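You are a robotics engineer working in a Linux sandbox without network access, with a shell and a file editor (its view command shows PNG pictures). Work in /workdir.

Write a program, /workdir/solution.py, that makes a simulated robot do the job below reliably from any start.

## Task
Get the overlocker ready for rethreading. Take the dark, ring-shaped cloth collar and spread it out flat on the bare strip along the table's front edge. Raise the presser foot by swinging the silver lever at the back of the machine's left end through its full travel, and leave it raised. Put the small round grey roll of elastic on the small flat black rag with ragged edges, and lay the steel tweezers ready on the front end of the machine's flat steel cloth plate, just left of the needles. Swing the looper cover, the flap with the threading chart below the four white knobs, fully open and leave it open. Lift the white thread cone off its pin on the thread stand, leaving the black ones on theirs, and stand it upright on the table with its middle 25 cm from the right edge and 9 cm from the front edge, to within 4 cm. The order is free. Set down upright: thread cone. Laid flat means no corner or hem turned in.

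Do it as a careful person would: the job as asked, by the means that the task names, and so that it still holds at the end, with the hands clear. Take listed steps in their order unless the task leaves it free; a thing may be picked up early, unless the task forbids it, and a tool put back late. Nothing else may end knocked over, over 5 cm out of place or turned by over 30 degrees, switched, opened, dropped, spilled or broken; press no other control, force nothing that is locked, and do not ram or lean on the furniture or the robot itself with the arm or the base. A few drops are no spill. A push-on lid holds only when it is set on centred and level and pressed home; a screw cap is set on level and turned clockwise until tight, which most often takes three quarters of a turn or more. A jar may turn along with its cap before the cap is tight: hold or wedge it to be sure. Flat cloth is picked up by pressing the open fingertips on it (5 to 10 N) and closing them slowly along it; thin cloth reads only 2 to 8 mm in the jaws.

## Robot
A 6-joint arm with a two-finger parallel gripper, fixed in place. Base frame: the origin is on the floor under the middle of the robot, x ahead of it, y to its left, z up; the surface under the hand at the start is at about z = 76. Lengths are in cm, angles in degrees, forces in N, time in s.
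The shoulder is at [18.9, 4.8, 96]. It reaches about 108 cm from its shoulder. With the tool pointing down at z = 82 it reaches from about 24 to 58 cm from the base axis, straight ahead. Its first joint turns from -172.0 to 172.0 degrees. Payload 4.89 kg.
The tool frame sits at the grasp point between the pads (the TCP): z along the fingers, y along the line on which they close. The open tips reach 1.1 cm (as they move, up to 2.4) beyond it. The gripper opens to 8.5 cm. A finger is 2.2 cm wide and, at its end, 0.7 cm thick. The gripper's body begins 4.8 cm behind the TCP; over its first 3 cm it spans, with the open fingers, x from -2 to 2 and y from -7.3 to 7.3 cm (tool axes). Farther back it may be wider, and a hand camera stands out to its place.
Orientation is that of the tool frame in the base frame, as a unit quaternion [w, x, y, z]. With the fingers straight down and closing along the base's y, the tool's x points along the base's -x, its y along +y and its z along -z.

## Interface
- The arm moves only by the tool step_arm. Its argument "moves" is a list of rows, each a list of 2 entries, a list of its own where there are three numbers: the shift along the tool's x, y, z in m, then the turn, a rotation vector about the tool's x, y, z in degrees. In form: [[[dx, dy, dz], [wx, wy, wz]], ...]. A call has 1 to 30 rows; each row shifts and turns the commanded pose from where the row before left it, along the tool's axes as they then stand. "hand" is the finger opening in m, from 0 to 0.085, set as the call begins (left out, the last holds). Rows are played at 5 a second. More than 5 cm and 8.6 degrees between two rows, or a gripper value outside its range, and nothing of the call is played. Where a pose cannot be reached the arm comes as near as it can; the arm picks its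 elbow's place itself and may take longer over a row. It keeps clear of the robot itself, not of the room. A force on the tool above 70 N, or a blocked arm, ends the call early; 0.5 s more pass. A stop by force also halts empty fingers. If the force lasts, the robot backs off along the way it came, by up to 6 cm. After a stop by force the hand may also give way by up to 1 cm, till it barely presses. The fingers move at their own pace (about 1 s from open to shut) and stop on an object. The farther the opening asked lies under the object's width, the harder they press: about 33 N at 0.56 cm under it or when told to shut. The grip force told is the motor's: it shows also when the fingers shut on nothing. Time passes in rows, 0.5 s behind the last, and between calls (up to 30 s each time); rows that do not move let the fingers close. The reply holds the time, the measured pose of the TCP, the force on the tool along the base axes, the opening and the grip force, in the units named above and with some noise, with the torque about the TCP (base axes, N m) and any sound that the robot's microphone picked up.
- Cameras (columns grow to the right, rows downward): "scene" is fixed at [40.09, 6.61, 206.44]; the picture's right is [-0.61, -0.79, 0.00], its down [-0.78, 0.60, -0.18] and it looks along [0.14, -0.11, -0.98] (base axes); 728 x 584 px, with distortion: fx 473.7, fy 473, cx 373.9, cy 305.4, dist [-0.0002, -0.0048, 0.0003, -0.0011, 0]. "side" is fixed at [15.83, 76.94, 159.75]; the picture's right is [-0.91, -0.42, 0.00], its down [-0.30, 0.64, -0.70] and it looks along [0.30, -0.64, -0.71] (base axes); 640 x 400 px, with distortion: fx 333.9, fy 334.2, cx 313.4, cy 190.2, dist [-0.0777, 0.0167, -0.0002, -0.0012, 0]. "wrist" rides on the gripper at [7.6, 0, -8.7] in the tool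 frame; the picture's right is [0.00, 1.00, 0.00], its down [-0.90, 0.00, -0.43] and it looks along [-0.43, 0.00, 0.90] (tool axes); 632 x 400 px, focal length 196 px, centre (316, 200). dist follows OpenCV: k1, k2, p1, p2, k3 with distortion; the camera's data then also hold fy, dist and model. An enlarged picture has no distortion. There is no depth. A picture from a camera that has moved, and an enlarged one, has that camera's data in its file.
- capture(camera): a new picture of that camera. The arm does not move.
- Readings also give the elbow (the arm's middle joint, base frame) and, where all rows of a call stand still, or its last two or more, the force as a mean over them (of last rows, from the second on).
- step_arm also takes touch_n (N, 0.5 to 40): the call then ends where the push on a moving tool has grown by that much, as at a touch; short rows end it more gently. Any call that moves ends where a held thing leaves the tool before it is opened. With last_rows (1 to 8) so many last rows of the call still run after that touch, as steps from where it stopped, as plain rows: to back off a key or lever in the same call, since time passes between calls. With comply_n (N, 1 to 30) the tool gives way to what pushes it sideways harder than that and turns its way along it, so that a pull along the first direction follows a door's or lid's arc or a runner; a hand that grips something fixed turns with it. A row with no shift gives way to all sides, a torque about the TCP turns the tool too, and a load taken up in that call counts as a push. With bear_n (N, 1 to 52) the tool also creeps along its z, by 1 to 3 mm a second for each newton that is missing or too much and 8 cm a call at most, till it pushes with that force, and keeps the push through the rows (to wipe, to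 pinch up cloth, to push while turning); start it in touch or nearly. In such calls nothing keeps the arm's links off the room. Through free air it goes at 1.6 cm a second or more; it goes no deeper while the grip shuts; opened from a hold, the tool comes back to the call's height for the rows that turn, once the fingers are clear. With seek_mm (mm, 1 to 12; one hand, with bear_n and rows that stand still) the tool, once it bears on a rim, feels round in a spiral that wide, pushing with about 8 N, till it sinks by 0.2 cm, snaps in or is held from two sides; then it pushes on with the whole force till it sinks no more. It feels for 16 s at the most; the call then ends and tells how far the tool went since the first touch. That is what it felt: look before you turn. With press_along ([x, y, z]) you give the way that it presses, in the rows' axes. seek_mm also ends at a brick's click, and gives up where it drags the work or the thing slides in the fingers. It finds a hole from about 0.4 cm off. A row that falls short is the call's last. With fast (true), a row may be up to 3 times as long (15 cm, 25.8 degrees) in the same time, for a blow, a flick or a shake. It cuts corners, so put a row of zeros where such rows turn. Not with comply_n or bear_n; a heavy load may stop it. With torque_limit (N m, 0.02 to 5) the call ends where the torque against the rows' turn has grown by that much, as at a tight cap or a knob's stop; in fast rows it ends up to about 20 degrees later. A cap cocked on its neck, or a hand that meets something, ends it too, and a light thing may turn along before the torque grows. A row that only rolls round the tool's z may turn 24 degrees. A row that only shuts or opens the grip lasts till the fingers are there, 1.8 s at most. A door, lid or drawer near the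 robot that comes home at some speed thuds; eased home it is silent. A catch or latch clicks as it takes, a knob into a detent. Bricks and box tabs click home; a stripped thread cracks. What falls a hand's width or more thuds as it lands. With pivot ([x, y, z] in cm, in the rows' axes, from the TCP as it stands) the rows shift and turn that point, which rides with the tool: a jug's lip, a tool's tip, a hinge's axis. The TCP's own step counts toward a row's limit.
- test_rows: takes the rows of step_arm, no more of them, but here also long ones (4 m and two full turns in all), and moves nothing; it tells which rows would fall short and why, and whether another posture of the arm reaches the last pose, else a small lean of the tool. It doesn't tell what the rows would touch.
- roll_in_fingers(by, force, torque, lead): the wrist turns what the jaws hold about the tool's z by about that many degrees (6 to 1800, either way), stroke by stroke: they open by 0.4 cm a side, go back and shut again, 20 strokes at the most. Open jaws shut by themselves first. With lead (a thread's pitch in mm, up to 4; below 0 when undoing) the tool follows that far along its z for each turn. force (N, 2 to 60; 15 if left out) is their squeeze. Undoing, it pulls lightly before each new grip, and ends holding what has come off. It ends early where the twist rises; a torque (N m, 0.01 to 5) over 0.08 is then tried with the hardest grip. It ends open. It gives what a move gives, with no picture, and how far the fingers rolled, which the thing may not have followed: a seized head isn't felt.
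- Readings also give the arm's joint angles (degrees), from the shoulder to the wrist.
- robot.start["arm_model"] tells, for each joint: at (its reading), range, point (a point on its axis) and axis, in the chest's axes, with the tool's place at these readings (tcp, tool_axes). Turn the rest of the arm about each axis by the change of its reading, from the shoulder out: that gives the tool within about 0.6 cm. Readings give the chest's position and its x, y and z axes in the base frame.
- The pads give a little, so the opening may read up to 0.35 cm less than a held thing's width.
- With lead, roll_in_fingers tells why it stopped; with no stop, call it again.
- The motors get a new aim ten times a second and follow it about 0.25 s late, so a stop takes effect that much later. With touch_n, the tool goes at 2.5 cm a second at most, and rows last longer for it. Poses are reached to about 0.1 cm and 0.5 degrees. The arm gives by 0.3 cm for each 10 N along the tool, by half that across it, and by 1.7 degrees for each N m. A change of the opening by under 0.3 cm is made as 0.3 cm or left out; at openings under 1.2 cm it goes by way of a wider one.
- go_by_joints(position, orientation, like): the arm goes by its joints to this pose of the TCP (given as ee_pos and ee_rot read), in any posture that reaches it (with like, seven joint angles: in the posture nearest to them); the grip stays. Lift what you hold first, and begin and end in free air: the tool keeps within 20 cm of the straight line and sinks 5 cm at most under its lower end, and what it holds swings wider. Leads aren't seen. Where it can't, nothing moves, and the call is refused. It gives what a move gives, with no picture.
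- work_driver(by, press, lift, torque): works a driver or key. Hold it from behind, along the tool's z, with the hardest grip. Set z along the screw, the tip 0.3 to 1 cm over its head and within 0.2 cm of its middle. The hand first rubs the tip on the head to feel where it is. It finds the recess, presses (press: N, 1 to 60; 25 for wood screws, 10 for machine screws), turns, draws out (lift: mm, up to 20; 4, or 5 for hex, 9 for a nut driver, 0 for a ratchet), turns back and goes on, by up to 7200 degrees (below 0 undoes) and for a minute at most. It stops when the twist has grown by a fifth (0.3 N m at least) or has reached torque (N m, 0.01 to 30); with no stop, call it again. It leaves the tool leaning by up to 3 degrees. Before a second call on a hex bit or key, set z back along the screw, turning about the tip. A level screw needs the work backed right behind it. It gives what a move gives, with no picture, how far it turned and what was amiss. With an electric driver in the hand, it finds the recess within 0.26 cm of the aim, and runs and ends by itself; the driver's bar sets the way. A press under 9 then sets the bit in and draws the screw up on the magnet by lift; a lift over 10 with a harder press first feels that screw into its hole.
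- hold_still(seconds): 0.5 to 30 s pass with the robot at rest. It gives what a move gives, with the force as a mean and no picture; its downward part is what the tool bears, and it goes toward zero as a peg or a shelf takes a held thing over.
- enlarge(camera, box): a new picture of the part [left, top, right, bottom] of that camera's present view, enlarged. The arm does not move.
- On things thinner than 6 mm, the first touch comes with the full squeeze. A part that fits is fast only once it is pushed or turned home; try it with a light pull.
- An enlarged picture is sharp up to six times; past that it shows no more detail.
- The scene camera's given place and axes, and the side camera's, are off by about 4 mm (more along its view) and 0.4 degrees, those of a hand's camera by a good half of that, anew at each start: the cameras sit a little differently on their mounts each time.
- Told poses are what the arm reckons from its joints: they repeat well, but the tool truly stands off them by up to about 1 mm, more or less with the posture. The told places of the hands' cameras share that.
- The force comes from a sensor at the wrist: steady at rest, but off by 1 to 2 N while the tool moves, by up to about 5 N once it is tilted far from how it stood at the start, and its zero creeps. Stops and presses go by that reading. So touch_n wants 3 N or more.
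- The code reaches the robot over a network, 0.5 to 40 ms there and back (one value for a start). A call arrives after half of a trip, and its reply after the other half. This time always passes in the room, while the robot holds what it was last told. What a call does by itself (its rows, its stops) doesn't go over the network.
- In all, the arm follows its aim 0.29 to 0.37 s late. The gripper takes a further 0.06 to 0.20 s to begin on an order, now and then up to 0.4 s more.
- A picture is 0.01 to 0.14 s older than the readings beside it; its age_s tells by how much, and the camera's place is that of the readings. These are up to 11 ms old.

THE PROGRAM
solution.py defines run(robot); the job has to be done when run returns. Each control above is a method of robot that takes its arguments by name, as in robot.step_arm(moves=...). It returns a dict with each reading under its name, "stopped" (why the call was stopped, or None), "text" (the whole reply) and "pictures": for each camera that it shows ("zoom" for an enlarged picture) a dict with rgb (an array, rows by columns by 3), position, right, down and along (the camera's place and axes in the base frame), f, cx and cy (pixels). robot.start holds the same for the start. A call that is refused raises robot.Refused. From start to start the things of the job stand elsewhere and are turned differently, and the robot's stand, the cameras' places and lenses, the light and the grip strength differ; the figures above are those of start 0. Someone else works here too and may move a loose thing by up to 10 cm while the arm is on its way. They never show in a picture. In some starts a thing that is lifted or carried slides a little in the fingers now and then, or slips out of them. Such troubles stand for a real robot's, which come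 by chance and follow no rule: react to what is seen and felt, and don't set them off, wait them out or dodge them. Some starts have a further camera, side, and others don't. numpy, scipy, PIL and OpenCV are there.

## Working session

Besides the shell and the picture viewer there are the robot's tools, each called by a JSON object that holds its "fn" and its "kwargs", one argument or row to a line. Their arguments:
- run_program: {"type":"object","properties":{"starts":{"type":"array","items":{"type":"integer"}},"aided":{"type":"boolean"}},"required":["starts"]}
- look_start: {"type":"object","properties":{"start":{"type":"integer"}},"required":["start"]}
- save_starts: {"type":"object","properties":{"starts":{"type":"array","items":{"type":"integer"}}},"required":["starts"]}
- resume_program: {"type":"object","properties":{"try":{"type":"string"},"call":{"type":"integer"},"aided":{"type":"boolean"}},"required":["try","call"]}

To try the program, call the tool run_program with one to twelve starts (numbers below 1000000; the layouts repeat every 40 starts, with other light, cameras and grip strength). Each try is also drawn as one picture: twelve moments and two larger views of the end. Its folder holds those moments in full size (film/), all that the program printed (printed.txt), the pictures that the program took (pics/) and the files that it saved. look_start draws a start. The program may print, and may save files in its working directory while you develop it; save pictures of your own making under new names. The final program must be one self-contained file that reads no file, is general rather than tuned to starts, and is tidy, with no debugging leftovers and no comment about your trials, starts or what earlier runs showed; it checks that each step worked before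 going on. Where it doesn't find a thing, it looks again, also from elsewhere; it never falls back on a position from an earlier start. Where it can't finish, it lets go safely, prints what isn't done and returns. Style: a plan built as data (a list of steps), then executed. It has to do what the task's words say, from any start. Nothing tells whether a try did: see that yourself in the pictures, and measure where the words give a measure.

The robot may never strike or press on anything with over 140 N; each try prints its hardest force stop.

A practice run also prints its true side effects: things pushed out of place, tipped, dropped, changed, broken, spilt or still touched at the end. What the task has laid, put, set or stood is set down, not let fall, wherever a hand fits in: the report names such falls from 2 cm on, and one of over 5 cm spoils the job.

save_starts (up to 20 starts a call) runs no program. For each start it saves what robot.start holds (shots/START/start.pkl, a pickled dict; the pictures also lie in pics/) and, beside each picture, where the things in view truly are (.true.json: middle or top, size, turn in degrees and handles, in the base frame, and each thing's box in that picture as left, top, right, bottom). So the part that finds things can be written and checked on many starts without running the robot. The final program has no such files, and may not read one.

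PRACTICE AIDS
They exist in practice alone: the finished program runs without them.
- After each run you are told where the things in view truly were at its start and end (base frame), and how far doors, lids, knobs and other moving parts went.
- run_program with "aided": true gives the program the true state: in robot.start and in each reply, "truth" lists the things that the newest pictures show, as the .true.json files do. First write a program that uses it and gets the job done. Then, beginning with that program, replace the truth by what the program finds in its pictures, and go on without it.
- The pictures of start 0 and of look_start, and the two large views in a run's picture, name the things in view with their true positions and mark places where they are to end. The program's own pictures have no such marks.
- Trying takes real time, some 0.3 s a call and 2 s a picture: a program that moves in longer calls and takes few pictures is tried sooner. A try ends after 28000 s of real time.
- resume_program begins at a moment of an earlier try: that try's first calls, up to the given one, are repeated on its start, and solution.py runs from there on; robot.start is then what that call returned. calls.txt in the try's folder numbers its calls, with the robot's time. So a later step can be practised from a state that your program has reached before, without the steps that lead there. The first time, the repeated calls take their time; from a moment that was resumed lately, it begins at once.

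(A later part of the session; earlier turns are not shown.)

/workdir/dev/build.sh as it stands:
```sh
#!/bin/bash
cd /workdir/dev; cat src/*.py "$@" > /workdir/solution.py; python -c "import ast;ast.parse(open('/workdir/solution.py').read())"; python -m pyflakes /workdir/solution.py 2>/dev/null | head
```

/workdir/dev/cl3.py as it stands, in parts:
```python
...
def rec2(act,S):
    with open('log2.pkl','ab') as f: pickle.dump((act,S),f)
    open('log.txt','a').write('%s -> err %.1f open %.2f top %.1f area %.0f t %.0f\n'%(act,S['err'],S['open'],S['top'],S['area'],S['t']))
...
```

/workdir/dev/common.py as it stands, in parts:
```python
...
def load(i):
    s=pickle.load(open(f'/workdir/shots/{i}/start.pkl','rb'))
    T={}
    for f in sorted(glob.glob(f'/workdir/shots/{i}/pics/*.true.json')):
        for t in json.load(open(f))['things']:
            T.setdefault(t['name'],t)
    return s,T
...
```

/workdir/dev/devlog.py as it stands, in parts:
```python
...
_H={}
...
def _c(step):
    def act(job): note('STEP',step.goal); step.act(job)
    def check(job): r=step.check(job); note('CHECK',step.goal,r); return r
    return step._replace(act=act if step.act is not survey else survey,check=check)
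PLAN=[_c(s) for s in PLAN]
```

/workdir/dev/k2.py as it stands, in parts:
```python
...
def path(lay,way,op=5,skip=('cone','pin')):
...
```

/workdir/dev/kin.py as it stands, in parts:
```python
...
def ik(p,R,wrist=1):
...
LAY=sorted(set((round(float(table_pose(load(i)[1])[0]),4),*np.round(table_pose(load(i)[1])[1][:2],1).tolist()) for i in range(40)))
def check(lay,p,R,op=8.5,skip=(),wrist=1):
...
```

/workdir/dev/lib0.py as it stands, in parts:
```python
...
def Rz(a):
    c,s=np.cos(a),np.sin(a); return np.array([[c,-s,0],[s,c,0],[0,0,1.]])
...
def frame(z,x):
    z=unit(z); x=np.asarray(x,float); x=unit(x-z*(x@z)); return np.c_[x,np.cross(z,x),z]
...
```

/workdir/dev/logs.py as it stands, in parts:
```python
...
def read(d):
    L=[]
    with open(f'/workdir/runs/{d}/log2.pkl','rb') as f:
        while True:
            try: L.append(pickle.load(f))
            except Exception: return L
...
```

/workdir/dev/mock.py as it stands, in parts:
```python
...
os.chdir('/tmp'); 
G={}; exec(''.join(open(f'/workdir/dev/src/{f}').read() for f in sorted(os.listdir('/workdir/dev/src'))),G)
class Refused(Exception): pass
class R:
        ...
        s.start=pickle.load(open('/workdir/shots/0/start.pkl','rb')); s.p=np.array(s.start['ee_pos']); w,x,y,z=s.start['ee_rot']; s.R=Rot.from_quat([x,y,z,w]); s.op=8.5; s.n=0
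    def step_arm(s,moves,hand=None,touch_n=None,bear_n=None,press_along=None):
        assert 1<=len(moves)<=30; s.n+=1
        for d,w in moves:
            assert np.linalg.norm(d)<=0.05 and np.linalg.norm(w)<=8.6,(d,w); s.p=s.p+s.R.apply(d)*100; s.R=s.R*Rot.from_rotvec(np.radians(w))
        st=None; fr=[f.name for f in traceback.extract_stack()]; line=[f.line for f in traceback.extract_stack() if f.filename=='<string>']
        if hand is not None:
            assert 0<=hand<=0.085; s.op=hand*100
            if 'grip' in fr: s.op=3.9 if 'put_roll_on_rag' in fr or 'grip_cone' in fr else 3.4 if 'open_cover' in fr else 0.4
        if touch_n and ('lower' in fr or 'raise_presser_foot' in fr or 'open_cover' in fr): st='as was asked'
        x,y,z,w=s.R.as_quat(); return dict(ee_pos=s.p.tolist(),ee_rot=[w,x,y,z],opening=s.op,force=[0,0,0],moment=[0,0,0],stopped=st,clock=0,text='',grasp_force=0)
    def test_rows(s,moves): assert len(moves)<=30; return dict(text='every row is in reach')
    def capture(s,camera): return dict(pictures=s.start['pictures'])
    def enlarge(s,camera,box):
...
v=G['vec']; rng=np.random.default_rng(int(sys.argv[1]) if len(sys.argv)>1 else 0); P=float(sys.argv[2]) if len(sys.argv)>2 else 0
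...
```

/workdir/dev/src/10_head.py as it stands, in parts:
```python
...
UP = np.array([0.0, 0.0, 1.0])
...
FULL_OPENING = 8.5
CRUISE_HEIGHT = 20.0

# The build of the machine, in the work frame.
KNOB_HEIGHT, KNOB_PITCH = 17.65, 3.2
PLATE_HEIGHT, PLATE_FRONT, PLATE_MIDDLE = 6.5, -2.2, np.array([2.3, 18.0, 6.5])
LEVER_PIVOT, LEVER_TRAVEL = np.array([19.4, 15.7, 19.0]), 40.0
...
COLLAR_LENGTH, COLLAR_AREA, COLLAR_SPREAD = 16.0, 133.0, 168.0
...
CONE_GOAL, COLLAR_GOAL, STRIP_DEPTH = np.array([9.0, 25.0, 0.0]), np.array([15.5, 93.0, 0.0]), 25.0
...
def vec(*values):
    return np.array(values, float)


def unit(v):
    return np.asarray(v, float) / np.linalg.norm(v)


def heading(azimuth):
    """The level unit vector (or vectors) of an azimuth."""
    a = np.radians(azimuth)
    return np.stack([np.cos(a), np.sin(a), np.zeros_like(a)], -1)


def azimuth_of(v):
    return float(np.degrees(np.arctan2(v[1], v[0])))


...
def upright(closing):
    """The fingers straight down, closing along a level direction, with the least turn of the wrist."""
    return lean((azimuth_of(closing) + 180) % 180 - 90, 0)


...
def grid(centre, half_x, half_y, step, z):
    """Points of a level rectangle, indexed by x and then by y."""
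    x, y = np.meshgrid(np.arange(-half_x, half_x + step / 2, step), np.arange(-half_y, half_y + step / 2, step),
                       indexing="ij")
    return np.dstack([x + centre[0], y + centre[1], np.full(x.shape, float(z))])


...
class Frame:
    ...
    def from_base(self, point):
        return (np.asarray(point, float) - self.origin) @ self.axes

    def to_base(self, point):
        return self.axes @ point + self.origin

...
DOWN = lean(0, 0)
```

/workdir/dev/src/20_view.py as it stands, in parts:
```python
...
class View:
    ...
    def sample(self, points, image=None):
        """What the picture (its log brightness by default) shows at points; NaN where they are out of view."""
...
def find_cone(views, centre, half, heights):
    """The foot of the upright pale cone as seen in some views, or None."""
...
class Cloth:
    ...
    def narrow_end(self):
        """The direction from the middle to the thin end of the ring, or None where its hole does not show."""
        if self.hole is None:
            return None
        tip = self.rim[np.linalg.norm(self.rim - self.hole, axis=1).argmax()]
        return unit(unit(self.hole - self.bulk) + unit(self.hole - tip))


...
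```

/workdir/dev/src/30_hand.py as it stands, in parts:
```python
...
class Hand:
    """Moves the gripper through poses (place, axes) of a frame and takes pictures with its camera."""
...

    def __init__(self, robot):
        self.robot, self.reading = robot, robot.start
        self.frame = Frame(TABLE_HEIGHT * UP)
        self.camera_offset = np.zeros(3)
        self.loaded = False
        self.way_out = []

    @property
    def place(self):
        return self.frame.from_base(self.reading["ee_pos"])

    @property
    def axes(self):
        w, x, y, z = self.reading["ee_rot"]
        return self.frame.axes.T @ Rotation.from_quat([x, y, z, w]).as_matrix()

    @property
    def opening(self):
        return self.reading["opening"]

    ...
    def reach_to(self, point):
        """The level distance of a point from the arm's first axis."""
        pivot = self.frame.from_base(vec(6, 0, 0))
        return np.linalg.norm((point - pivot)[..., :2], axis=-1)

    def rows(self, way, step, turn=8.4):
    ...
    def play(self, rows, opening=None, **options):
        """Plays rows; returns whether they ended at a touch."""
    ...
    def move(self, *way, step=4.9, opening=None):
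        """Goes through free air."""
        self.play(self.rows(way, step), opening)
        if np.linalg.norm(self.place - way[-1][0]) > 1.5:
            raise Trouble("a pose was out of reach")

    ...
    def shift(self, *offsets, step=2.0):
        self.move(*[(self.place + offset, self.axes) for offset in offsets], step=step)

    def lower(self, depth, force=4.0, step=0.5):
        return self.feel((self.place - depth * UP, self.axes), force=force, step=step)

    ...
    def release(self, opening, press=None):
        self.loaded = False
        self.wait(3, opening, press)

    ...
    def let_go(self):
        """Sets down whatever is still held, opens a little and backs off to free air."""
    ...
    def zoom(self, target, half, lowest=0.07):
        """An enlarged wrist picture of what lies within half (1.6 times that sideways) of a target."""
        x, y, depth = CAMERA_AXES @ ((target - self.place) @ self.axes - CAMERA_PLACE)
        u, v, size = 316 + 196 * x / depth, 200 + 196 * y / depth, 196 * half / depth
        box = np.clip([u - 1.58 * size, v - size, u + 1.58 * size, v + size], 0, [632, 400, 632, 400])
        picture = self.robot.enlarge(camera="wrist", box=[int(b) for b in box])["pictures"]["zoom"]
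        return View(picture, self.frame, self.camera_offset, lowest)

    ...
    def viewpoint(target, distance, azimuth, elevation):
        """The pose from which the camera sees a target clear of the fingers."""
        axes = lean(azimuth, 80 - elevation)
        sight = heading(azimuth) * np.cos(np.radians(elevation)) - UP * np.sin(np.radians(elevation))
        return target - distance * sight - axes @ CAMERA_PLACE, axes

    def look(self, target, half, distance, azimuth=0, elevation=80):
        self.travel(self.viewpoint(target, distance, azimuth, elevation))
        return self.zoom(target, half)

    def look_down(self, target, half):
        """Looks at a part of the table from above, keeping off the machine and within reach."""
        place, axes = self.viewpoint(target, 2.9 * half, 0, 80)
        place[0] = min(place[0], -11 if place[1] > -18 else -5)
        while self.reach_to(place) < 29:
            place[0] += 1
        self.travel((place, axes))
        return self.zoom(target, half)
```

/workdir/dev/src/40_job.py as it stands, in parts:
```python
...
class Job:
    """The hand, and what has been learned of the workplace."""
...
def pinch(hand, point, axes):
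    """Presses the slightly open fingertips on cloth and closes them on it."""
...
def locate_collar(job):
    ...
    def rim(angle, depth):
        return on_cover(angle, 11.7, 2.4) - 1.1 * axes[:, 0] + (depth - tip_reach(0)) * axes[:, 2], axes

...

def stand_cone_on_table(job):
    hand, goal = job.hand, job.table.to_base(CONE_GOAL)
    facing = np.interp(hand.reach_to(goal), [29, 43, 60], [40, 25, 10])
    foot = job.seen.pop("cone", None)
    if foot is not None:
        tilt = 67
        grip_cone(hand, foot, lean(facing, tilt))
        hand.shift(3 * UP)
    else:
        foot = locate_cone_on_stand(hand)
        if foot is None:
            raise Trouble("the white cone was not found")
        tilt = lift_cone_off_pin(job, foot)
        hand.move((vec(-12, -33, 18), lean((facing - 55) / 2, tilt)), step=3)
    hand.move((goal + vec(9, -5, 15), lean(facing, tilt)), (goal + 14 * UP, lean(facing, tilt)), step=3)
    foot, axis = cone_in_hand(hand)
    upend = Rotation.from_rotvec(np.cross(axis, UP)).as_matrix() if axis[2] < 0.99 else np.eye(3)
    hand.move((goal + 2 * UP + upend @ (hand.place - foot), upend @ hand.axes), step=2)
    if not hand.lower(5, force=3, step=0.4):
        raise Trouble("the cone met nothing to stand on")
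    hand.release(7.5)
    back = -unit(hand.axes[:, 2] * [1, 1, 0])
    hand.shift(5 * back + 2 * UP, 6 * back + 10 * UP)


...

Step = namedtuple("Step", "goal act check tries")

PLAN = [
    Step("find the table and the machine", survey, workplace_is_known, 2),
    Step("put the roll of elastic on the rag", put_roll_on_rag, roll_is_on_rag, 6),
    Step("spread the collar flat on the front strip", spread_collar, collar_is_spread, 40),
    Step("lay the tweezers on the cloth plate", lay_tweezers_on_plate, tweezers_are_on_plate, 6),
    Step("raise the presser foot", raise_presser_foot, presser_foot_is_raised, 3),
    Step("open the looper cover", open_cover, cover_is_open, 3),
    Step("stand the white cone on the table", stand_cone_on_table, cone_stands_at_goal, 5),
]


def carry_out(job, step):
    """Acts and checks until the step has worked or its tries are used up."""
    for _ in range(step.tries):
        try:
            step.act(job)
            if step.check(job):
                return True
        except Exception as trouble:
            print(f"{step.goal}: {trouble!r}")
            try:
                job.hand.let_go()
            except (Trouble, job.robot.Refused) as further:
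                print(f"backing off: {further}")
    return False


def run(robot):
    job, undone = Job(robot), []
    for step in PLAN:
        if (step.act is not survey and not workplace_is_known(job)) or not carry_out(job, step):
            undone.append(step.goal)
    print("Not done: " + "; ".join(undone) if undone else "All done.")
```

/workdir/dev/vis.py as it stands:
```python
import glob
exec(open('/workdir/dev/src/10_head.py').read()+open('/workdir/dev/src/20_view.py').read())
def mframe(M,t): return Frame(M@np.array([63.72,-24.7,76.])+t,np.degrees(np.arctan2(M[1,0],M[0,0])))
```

```bash
cd /workdir/dev; sed -n 12,45p ../runs/024_start75/log.txt | cut -c1-170; python - <<'E'
from kin import *
for z in (96,100,104,108,112):
    ok=[r for r in range(15,100) if (q:=ik([6+r,0,z],DOWN)) is not None and q[2]>12 and q[2]<160 and -60<q[3]<265]
    print(z,ok[0],ok[-1])
E
sed -n 50,90p kin.py
```

```text
STEP put the roll of elastic on the rag
      play 8 None  [-14.47  -1.91  31.33] F [-0.1, 0.2, -0.3] op 8.52 t 12.3 
    find_roll #4 [-20.13  -4.94   0.  ]
      play 5 None  [-16.12  -5.05  11.27] F [-0.4, 0.3, 0.7] op 8.52 t 14.5 
    find_roll #5 [-20.08  -4.8    0.  ]
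      play 6 6.0  [-20.11  -4.78   4.51] F [0.0, 0.6, 0.5] op 6.04 t 16.7 
      play 4 None {'touch_n': 4.0} [-20.12  -4.8    2.59] F [-0.1, 0.6, 0.4] op 6.04 t 18.2 
      play 4 0.0  [-20.12  -4.79   2.6 ] F [0.1, 0.5, 0.5] op 3.93 t 20.3 
      play 2 None  [-20.14  -4.77   6.57] F [-0.4, -0.1, -0.5] op 3.93 t 21.4 
      play 9 None  [ -5.86 -22.75  30.68] F [-0.1, 0.3, 0.1] op 3.93 t 24.0 
      play 2 None  [ -5.87 -22.77  30.64] F [0.3, 0.1, -0.3] op 3.93 t 25.1 
      play 30 None {'touch_n': 4.0} [ -5.85 -22.63   2.67] F [0.0, 0.6, 1.9] op 3.93 t 37.4 stopped in row 30: the force on the tool changed by as much as was ask
      play 3 6.43  [ -5.85 -22.63   2.68] F [0.1, 0.4, 0.4] op 6.48 t 39.1 
      play 9 None {'touch_n': 15} [ -5.81 -22.55  11.68] F [0.2, 0.2, 0.0] op 6.48 t 43.4 
STEP put the roll of elastic on the rag
      play 8 None  [-19.66  -4.98  31.21] F [-0.1, -0.1, 0.0] op 6.48 t 45.7 
    find_roll #6 None
      play 2 None  [-14.44  -1.98  31.29] F [0.1, 0.5, 0.5] op 6.48 t 47.7 
    find_roll #7 [ -5.7  -22.87   0.  ]
      play 8 None  [ -4.91 -22.94  11.43] F [-0.4, 0.7, 0.2] op 6.48 t 50.7 
    find_roll #8 [ -5.74 -22.68   0.  ]
      play 4 6.0  [ -6.36 -22.64   4.46] F [0.9, -0.2, 0.1] op 6.09 t 52.5 
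      play 5 None {'touch_n': 4.0} [ -6.28 -22.7    2.41] F [1.0, 0.3, 0.5] op 6.09 t 54.2 
      play 4 0.0  [ -6.27 -22.74   2.59] F [0.7, 0.6, 3.9] op 3.93 t 56.5 
      play 2 None  [ -6.3  -22.71   6.38] F [0.6, 0.1, -0.4] op 3.93 t 57.6 
      play 6 None  [ -5.12 -23.78  28.69] F [0.3, 0.1, -0.5] op 3.93 t 59.6 
      play 2 None  [ -5.12 -23.78  28.68] F [0.3, 0.1, -0.4] op 3.93 t 60.7 
      play 28 None {'touch_n': 4.0} [ -5.24 -23.82   2.94] F [0.3, 0.0, 1.2] op 3.93 t 72.0 stopped in row 28: the force on the tool changed by as much as was ask
      play 3 6.43  [ -5.24 -23.82   2.94] F [0.3, 0.0, 0.7] op 6.39 t 73.7 
      play 9 None {'touch_n': 15} [ -5.4  -23.82  11.96] F [0.4, 0.1, 0.0] op 6.39 t 78.0 
STEP put the roll of elastic on the rag
      play 4 None  [ -5.23 -22.77  30.  ] F [0.3, 0.2, 0.2] op 6.39 t 79.8 
    find_roll #9 [ -5.05 -23.82   0.  ]
      play 4 None  [ -5.11 -23.79  11.27] F [0.1, 0.2, -0.1] op 6.39 t 82.2 
96 15 88
100 15 87
104 15 85
108 15 83
112 15 81
    return S
BOX=dict(table=[22,120,-70,52,70,76],body=[68.7,82.5,-40,-14,76,99.3],head=[68.7,82.5,-14,-7.8,87.5,99.3],nub=[68,70,-9.5,-7.5,88,90.5],
  plate=[61.5,86,-14.5,0,76,82.5],knobs=[64,69,-31,-18.4,92.2,95.2],guide=[66,69,-34,-13,96.5,99],cover=[66.3,69,-30.6,-15.6,78,89.5],
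  orange=[89,106,-24,-3,76,85],wheel=[71,79,-43.5,-40,83,91],lampbase=[74,80,-38,-30,99,101.5],lever=[82,84,-9,-1.8,94.3,95.7],foot=[65,80,-12.8,-10.5,82,84.5])
CAP=dict(lamp=([68.2,-15,108.6],[62.8,-10.5,108.6],2.4),neck=([69.2,-16,108.5],[75,-24,107],0.8),neck2=([75,-24,107],[77,-31,101],0.8),screw=([75.8,-11,99],[75.8,-11,102],0.8),
  rod=([72,-48.4,115],[84,-43.8,115],0.5),block=([84.6,-41.5,116],[84.6,-41.5,117],2),rod2=([85,-40,115],[91,-27,115],0.5),
  cone=([78.2,-57.4,94],[78.2,-57.4,103],2.3),pin=([78.2,-57.4,94],[78.2,-57.4,106.8],0.3),
  cone2=([93,-56,94],[93,-56,104],2.3),pole=([98,-48,76],[98,-48,140],1.2))
CYL=dict(dish=(78.2,-57.4,6.3,90.5,92.3),dish2=(93,-56,6.3,90.5,92.3))
def clear(S,skip=()):
    P,r=S[:,:3],S[:,3]; best=(99,None)
    for n,b in BOX.items():
        if n in skip: continue
        d=np.linalg.norm(np.maximum(0,np.maximum(np.array(b[0::2])-P,P-np.array(b[1::2]))),axis=1)-r; best=min(best,(d.min(),n))
    for n,(a,b,rr) in CAP.items():
        if n in skip: continue
        a=np.array(a,float);b=np.array(b,float); t=np.clip((P-a)@(b-a)/((b-a)@(b-a)),0,1)
        d=np.linalg.norm(P-a-t[:,None]*(b-a),axis=1)-r-rr; best=min(best,(d.min(),n))
    for n,(x,y,rr,z0,z1) in CYL.items():
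        if n in skip: continue
        d=np.hypot(np.maximum(0,np.hypot(P[:,0]-x,P[:,1]-y)-rr),np.maximum(0,np.maximum(z0-P[:,2],P[:,2]-z1)))-r; best=min(best,(d.min(),n))
    return best
LAY=sorted(set((round(float(table_pose(load(i)[1])[0]),4),*np.round(table_pose(load(i)[1])[1][:2],1).tolist()) for i in range(40)))
def check(lay,p,R,op=8.5,skip=(),wrist=1):
    a,tx,ty=lay; M=Rz(a); t=np.array([tx,ty,0]); q=ik(M@np.asarray(p,float)+t,M@R,wrist)
    if q is None: return None,(-99,'reach'),None
    lim=np.min(np.minimum(q-LIM[:,0],LIM[:,1]-q))
    best=(99,'')
    for n,S in arm_spheres(q).items():
        S=S.copy(); S[:,:3]=(S[:,:3]-t)@M; d,o=clear(S,[s for s in skip if s!='table']); best=min(best,(round(float(d),1),n+'-'+o))
    d,o=clear(hand_spheres(np.asarray(p,float),R,op),skip)
    return q,best,(round(float(d),1),o)
def report(p,R,op=8.5,skip=(),verbose=False):
    out=[check(l,p,R,op,skip) for l in LAY]
    if verbose:
        for l,o in zip(LAY,out): print('   ',l,None if o[0] is None else np.round(o[0]),o[1])
    ok=[o for o in out if o[0] is not None]
    if not ok: return 'unreachable'
    Q=np.array([o[0] for o in ok])
    return 'miss %d arm %s hand %s j3 %.0f..%.0f j4 %.0f..%.0f j5 %.0f..%.0f j6 %.0f..%.0f'%(len(out)-len(ok),min(o[1] for o in ok),ok[0][2],Q[:,2].min(),Q[:,2].max(),Q[:,3].min(),Q[:,3].max(),Q[:,4].min(),Q[:,4].max(),Q[:,5].min(),Q[:,5].max())
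def lean(az,tilt,xs=-1):
```

```bash
cd /workdir/dev/src; python - <<'E'
import re
def sub(f,a,b):
    s=open(f).read(); assert s.count(a)==1,(f,a,s.count(a)); open(f,'w').write(s.replace(a,b))
sub('10_head.py','''CRUISE_HEIGHT = 20.0
''','''CRUISE_HEIGHT = 20.0

# The arm's first axis in the base frame, and how far from it the downward hand works.
ARM_AXIS, NEAREST, FARTHEST = np.array([6.0, 0.0, 0.0]), 29.0, 80.0
''')
sub('30_hand.py','''    @property
    def force(self):
        return np.asarray(self.reading["force"], float) @ self.frame.axes

''','')
sub('30_hand.py','''        pivot = self.frame.from_base(vec(6, 0, 0))
        return np.linalg.norm((point - pivot)[..., :2], axis=-1)
''','''        return np.linalg.norm((point - self.frame.from_base(ARM_AXIS))[..., :2], axis=-1)
''')
sub('30_hand.py','''self.viewpoint(target, 2.9 * half, 0, 80)''','''self.viewpoint(target, 2.7 * half, 0, 80)''')
sub('30_hand.py','''        while self.reach_to(place) < 29:
            place[0] += 1
''','''        while self.reach_to(place) < NEAREST:
            place[0] += 1
        while self.reach_to(place) > FARTHEST:
            place[1] += np.sign(self.frame.from_base(ARM_AXIS)[1] - place[1])
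''')
sub('40_job.py','''def stand_cone_on_table(job):
    hand, goal = job.hand, job.table.to_base(CONE_GOAL)
    facing = np.interp(hand.reach_to(goal), [29, 43, 60], [40, 25, 10])
    foot = job.seen.pop("cone", None)
''','''def cone_goal(job):
    """Where the cone is to stand, and the azimuth along which the arm reaches it well."""
    goal = job.table.to_base(CONE_GOAL)
    return goal, float(np.interp(job.hand.reach_to(goal), [29, 43, 60], [40, 25, 10]))


def locate_cone_on_table(job):
    goal, facing = cone_goal(job)
    for aside in (0, -20):
        foot = find_cone([job.hand.look(goal + 3 * UP, 9, 26, facing + aside, 48)], goal, 7, [0.0])
        if foot is not None:
            return foot * [1, 1, 0]
    return None


def stand_cone_on_table(job):
    hand, (goal, facing) = job.hand, cone_goal(job)
    foot = locate_cone_on_table(job) if job.cone_tries else None
''')
sub('40_job.py','''    hand, goal = job.hand, job.table.to_base(CONE_GOAL)
    foot = find_cone([hand.zoom(goal + 4 * UP, 11, lowest=np.inf)], goal, 7, [0.0])
    if foot is not None and np.linalg.norm((foot - goal)[:2]) > 2.0:
        job.seen["cone"] = foot * [1, 1, 0]
        return False
    return foot is not None
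''','''    foot = locate_cone_on_table(job)
    return foot is not None and np.linalg.norm(foot - cone_goal(job)[0]) < 2.5
''')
s=open('40_job.py').read()
i=s.index('Step = namedtuple')
s=s[:i]+'''Step = namedtuple("Step", "goal act check tries")

SURVEY = Step("find the table and the machine", survey, workplace_is_known, 3)
PLAN = [
    Step("put the roll of elastic on the rag", put_roll_on_rag, roll_is_on_rag, 6),
    Step("spread the collar flat on the front strip", spread_collar, collar_is_spread, 40),
    Step("lay the tweezers on the cloth plate", lay_tweezers_on_plate, tweezers_are_on_plate, 6),
    Step("raise the presser foot", raise_presser_foot, presser_foot_is_raised, 3),
    Step("open the looper cover", open_cover, cover_is_open, 3),
    Step("stand the white cone on the table", stand_cone_on_table, cone_stands_at_goal, 5),
]


def attempt(job, goal, *actions):
    """Runs actions and gives the last one's result; where one goes wrong, lets go safely and gives False."""
    try:
        return [action(job) for action in actions][-1]
    except Exception as trouble:
        print(f"{goal}: {trouble!r}")
    try:
        job.hand.let_go()
    except (Trouble, job.robot.Refused) as trouble:
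        print(f"backing off: {trouble!r}")
    return False


def carry_out(job, step):
    """Acts and checks until the step has worked or its tries are used up."""
    return any(attempt(job, step.goal, step.act, step.check) for _ in range(step.tries))


def run(robot):
    job, undone = Job(robot), PLAN
    if carry_out(job, SURVEY):
        for step in PLAN:
            carry_out(job, step)
        undone = [step for step in PLAN if not (attempt(job, step.goal, step.check) or carry_out(job, step))]
    print("Not done: " + "; ".join(step.goal for step in undone) if undone else "All done.")
'''
open('40_job.py','w').write(s)
E
cd ..; sed -i 's/    return step._replace(act=act if step.act is not survey else survey,check=check)/    return step._replace(act=act,check=check)/; s/^PLAN=\[_c(s) for s in PLAN\]/PLAN=[_c(s) for s in PLAN]; SURVEY=_c(SURVEY)/' devlog.py; tail -5 devlog.py; python mock.py 0 | tail -8
python - <<'E'
import sys; sys.path.insert(0,'/workdir/dev')
from kin import *
from vis import Hand if False else None
E
```

```text
def _c(step):
    def act(job): note('STEP',step.goal); step.act(job)
    def check(job): r=step.check(job); note('CHECK',step.goal,r); return r
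    return step._replace(act=act,check=check)
PLAN=[_c(s) for s in PLAN]; SURVEY=_c(SURVEY)
Not done: raise the presser foot; open the looper cover
calls 205  File "<stdin>", line 3
    from vis import Hand if False else None
                         ^^
SyntaxError: invalid syntax
```

```bash
cd /workdir/dev; python - <<'E'
from kin import *
CP=np.array([7.6,0,-8.7])
def hd(a): return np.array([np.cos(np.radians(a)),np.sin(np.radians(a)),0])
def ln(az,t):
    a=hd(az); t=np.radians(t); U=np.array([0,0,1.]); z=a*np.sin(t)-U*np.cos(t); x=-a*np.cos(t)-U*np.sin(t); return np.c_[x,np.cross(z,x),z]
for lay in LAY:
    a,tx,ty=lay; j=(np.array([6,0,0])-[tx,ty,0])@Rz(a); d=np.hypot(31-j[0],-45-j[1]); f=np.interp(d,[29,43,60],[40,25,10]); out=[]
    for aside in (0,-20):
        R=ln(f+aside,32); e=np.radians(48); p=np.array([31,-45,79])-26*(hd(f+aside)*np.cos(e)-np.array([0,0,np.sin(e)]))-R@CP
        q,c,h=check(lay,p,R,7.5); out.append((np.round(p,1).tolist(),None if q is None else np.round(q).astype(int).tolist(),c))
    print(np.round(j[:2]),round(d),out)
E
```

```text
[ 6. 20.] 70 [([24.8, -46.1, 95.0], [-96, 30, 83, 103, 59, -109], (14.5, 'upper-table')), ([24.8, -43.9, 95.0], [-97, 23, 97, 123, 58, -86], (14.5, 'upper-table'))]
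[ 6. 10.] 60 [([24.8, -46.1, 95.0], [-97, 18, 101, 109, 60, -110], (14.5, 'upper-table')), ([24.8, -43.9, 95.0], [-98, 11, 114, 126, 58, -88], (14.5, 'upper-table'))]
[6. 0.] 51 [([25.0, -46.9, 95.0], [-98, 8, 113, 106, 61, -119], (14.5, 'upper-table')), ([24.7, -44.7, 95.0], [-100, 0, 124, 120, 58, -99], (14.5, 'upper-table'))]
[  6. -10.] 43 [([25.3, -47.7, 95.0], [-98, -2, 123, 102, 64, -127], (14.5, 'upper-table')), ([24.7, -45.6, 95.0], [-102, -12, 133, 111, 60, -110], (14.6, 'upper-table'))]
[  6. -20.] 35 [([25.7, -48.5, 95.0], [-97, -14, 131, 95, 66, -135], (14.5, 'upper-table')), ([24.8, -46.4, 95.0], [-104, -26, 140, 98, 62, -122], (14.6, 'upper-table'))]
[  6. -30.] 29 [([26.1, -49.1, 95.0], [-97, -28, 139, 86, 69, -141], (14.5, 'upper-table')), ([25.0, -47.2, 95.0], [-108, -44, 145, 80, 65, -133], (14.6, 'upper-table'))]
[1. 5.] 58 [([24.8, -46.3, 95.0], [-92, 14, 108, 113, 59, -106], (15.7, 'upper-table')), ([24.7, -44.1, 95.0], [-93, 7, 120, 130, 58, -83], (15.7, 'upper-table'))]
[ 1. -5.] 50 [([25.0, -47.0, 95.0], [-92, 4, 118, 109, 60, -114], (15.7, 'upper-table')), ([24.7, -44.9, 95.0], [-94, -4, 130, 124, 58, -93], (15.7, 'upper-table'))]
[  1. -15.] 42 [([25.3, -47.7, 95.0], [-91, -7, 128, 105, 62, -121], (15.7, 'upper-table')), ([24.7, -45.6, 95.0], [-95, -17, 138, 114, 59, -102], (15.7, 'upper-table'))]
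[  4. -24.] 34 [([25.8, -48.6, 95.0], [-49, -19, 135, 94, 66, -134], (14.8, 'upper-table')), ([24.9, -46.6, 95.0], [-57, -33, 143, 94, 62, -121], (14.8, 'upper-table'))]
[4. 6.] 57 [([24.8, -46.4, 95.0], [-51, 14, 107, 110, 60, -111], (14.8, 'upper-table')), ([24.7, -44.2, 95.0], [-52, 7, 119, 126, 58, -89], (14.8, 'upper-table'))]
```

```bash
cd /workdir/dev; cat > h1.py <<'E'

# harness: whole job, then collar trials with random actions
_fc=find_collar
def find_collar(view,centre,half,table):
    r=_fc(view,centre,half,table); _H['cv']=view; return r
_enl=None
def snap(job):
    cloth=locate_collar(job); v=_H['cv']; P=grid(cloth.middle,12.5,12.5,0.1,0.4)
    im=np.dstack([np.nan_to_num(v.sample(P,v.rgb[...,k])) for k in range(3)]).astype(np.uint8)
    t=[x for x in (_H.get('truth') or []) if 'collar' in str(x.get('name',''))+str(x.get('what',''))] if isinstance(_H.get('truth'),list) else _H.get('truth')
    return cloth,dict(jpg=cv2.imencode('.jpg',im[...,::-1],[1,93])[1],o=P[0,0,:2],area=cloth.area,spread=cloth.spread,hole=cloth.hole,mid=cloth.middle,narrow=cloth.narrow_end(),truth=t,t=job.hand.reading['clock'])
def rec(act,S):
    with open('log2.pkl','ab') as f: _pk.dump((act,S),f)
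def hem_at(job,cloth,phi,inset):
    narrow=cloth.narrow_end()
    wanted=heading(job.random.uniform(0,360) if narrow is None else azimuth_of(narrow)+phi+job.random.normal(0,5))
    outward=cloth.rim-(cloth.middle if narrow is None else cloth.hole); outward[:,2]=0
    distance=np.linalg.norm(outward,axis=1); outward/=distance[:,None]
    awkward=(job.hand.reach_to(cloth.rim)<26.5)|(cloth.rim[:,0]>-6)
    best=np.argmax(outward@wanted+(0.15*distance if narrow is None else 0)-5*awkward)
    direction=unit(outward[best]+cloth.normals[best])
    return cloth.rim[best]*[1,1,0]-inset*direction+0.2*UP,direction
def lay2(job,side,run,speed,shake):
    hand,along=job.hand,side*job.table.axes[:,1]
    end=job.table.to_base(COLLAR_GOAL)+6.5*along+3.6*UP
    start=end-along*run*COLLAR_LENGTH+(COLLAR_LENGTH-1.1)*UP
    hand.move((start+3*UP,DOWN),step=4)
    if shake: hand.play(hand.rows([(start+d*UP,DOWN) for d in (13,3,13,3,13,3)],14),fast=True)
    hand.move((start,DOWN),step=4)
    hand.play(hand.rows([(end,DOWN)],speed),**(dict(fast=True) if speed>4.95 else {}))
    hand.lower(2); hand.release(2.4,press=4); hand.shift(4*UP)
    job.seen["collar"]=job.table.to_base(COLLAR_GOAL)
def pick_action(job,cloth,g):
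    return dict(phi=int(g.choice([0]*8+[25,-25,50,-50,90,-90,135,-135,180,180,180])),flip=int(g.random()<0.12),shake=int(g.random()<0.3),speed=float(g.choice([2,2,4,7,11])),run=float(g.choice([1.2,1.7,1.7,2.0])),inset=float(g.choice([0.7,1.2,1.2])))
def trial(job,cloth,a):
    hand=job.hand; hem,out=hem_at(job,cloth,a['phi'],a['inset']); a['q']=hem; a['n']=out; axes=upright(out)
    pinch(hand,hem,axes); a['op']=hand.opening; hand.shift(19*UP,step=3)
    lay2(job,np.sign(out@axes[:,1])*(-1 if a['flip'] else 1),a['run'],a['speed'],a['shake'])
class Spy:
    def __init__(s,r): s.r=r
    def __getattr__(s,n):
        f=getattr(s.r,n)
        if n!='enlarge': return f
        def g(**k):
            o=f(**k); _H['truth']=o.get('truth'); return o
        return g
NT=100
def run(robot):
    job=Job(Spy(robot)); ok=[carry_out(job,SURVEY)]
    for step in PLAN: ok.append(carry_out(job,step._replace(tries=1) if 'collar' in step.goal else step))
    ok+=[attempt(job,s.goal,s.check) for s in PLAN]; print(''.join(str(int(o)) for o in ok))
    seed=int(np.asarray(robot.start['pictures']['wrist']['rgb']).sum())%100000; g=np.random.default_rng(seed); job.random=g
    globals()['note']=lambda *a:None; Hand.zoom=_zoom; a=dict(first=1)
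    for k in range(NT):
        try:
            cloth,S=snap(job); rec(a,S); a=pick_action(job,cloth,g); trial(job,cloth,a)
        except Exception as e:
            a['err']=repr(e); open('log.txt','a').write('trial %d %s\n'%(k,_tb.format_exc()))
            try: job.hand.let_go()
            except Exception: pass
E
./build.sh devlog.py h1.py; sed -e "s#for f in sorted(os.listdir('/workdir/dev/src'))),G)#for f in sorted(os.listdir('/workdir/dev/src'))+['../'+x for x in sys.argv[3:]]),G)#; s/press_along=None):/press_along=None,fast=False):/; s/assert np.linalg.norm(d)<=0.05 and/assert np.linalg.norm(d)<=(0.15 if fast else 0.05) and/" -i mock.py; sed -i 's/^NT=100/NT=5/' h1.py; rm -f /tmp/log.txt /tmp/log2.pkl /tmp/views.pkl; python mock.py 0 0 devlog.py h1.py | tail -5; grep -c trial /tmp/log.txt; ls -la /tmp/log2.pkl; sed -i 's/^NT=5/NT=100/' h1.py; ./build.sh devlog.py h1.py; python -c "
import json;d=json.load(open('/workdir/shots/0/pics/000_scene.true.json')) if __import__('os').path.exists('/workdir/shots/0/pics/000_scene.true.json') else None
print(type(d)); print([x for x in (d if isinstance(d,list) else d.get('things',d)) if 'collar' in str(x)])"; grep -n "def own" -A6 cl*.py | head -12
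```

```text
1111001111001
calls 202
0
-rw-r--r-- 1 agent agent 126851 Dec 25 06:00 /tmp/log2.pkl
<class 'dict'>
[{'name': 'collar', 'centre': [63.3, -1.9, 80.2], 'corners': [[68.8, 2.4, 76.3], [59.6, 2.1, 78.9], [59.6, -7.6, 80.0], [66.8, -6.6, 82.6]], 'top_z': 82.8, 'own_corners': [[61.8, 0.7, 76.1], [60.1, -6.4, 77.1], [66.8, -6.6, 82.6], [68.8, 2.4, 76.3]], 'lies_open': 0.67, 'box': [328, 279, 376, 323]}]
cl.py:15:def own(A,r):
cl.py-16-    for t in r['truth']:
cl.py-17-        if t['name']=='collar': return np.array([A.m(c) for c in t['own_corners']]),A.m(t['centre']),t
cl.py-18-def top2(A,c,tag):
cl.py-19-    A.mv(([c[0]+6,c[1],92],DOWN),hand=0.085); r=wzoom(A,A.b([c[0],c[1],76]),13); C,c,t=own(A,r)
cl.py-20-    print(tag,'open',t['lies_open'],'top',t['top_z'],'sides',np.round(np.linalg.norm(C-np.roll(C,-1,0),axis=1),1),'diag',np.round(np.linalg.norm(C[:2]-C[2:],axis=1),1))
cl.py-21-    return C,c
```

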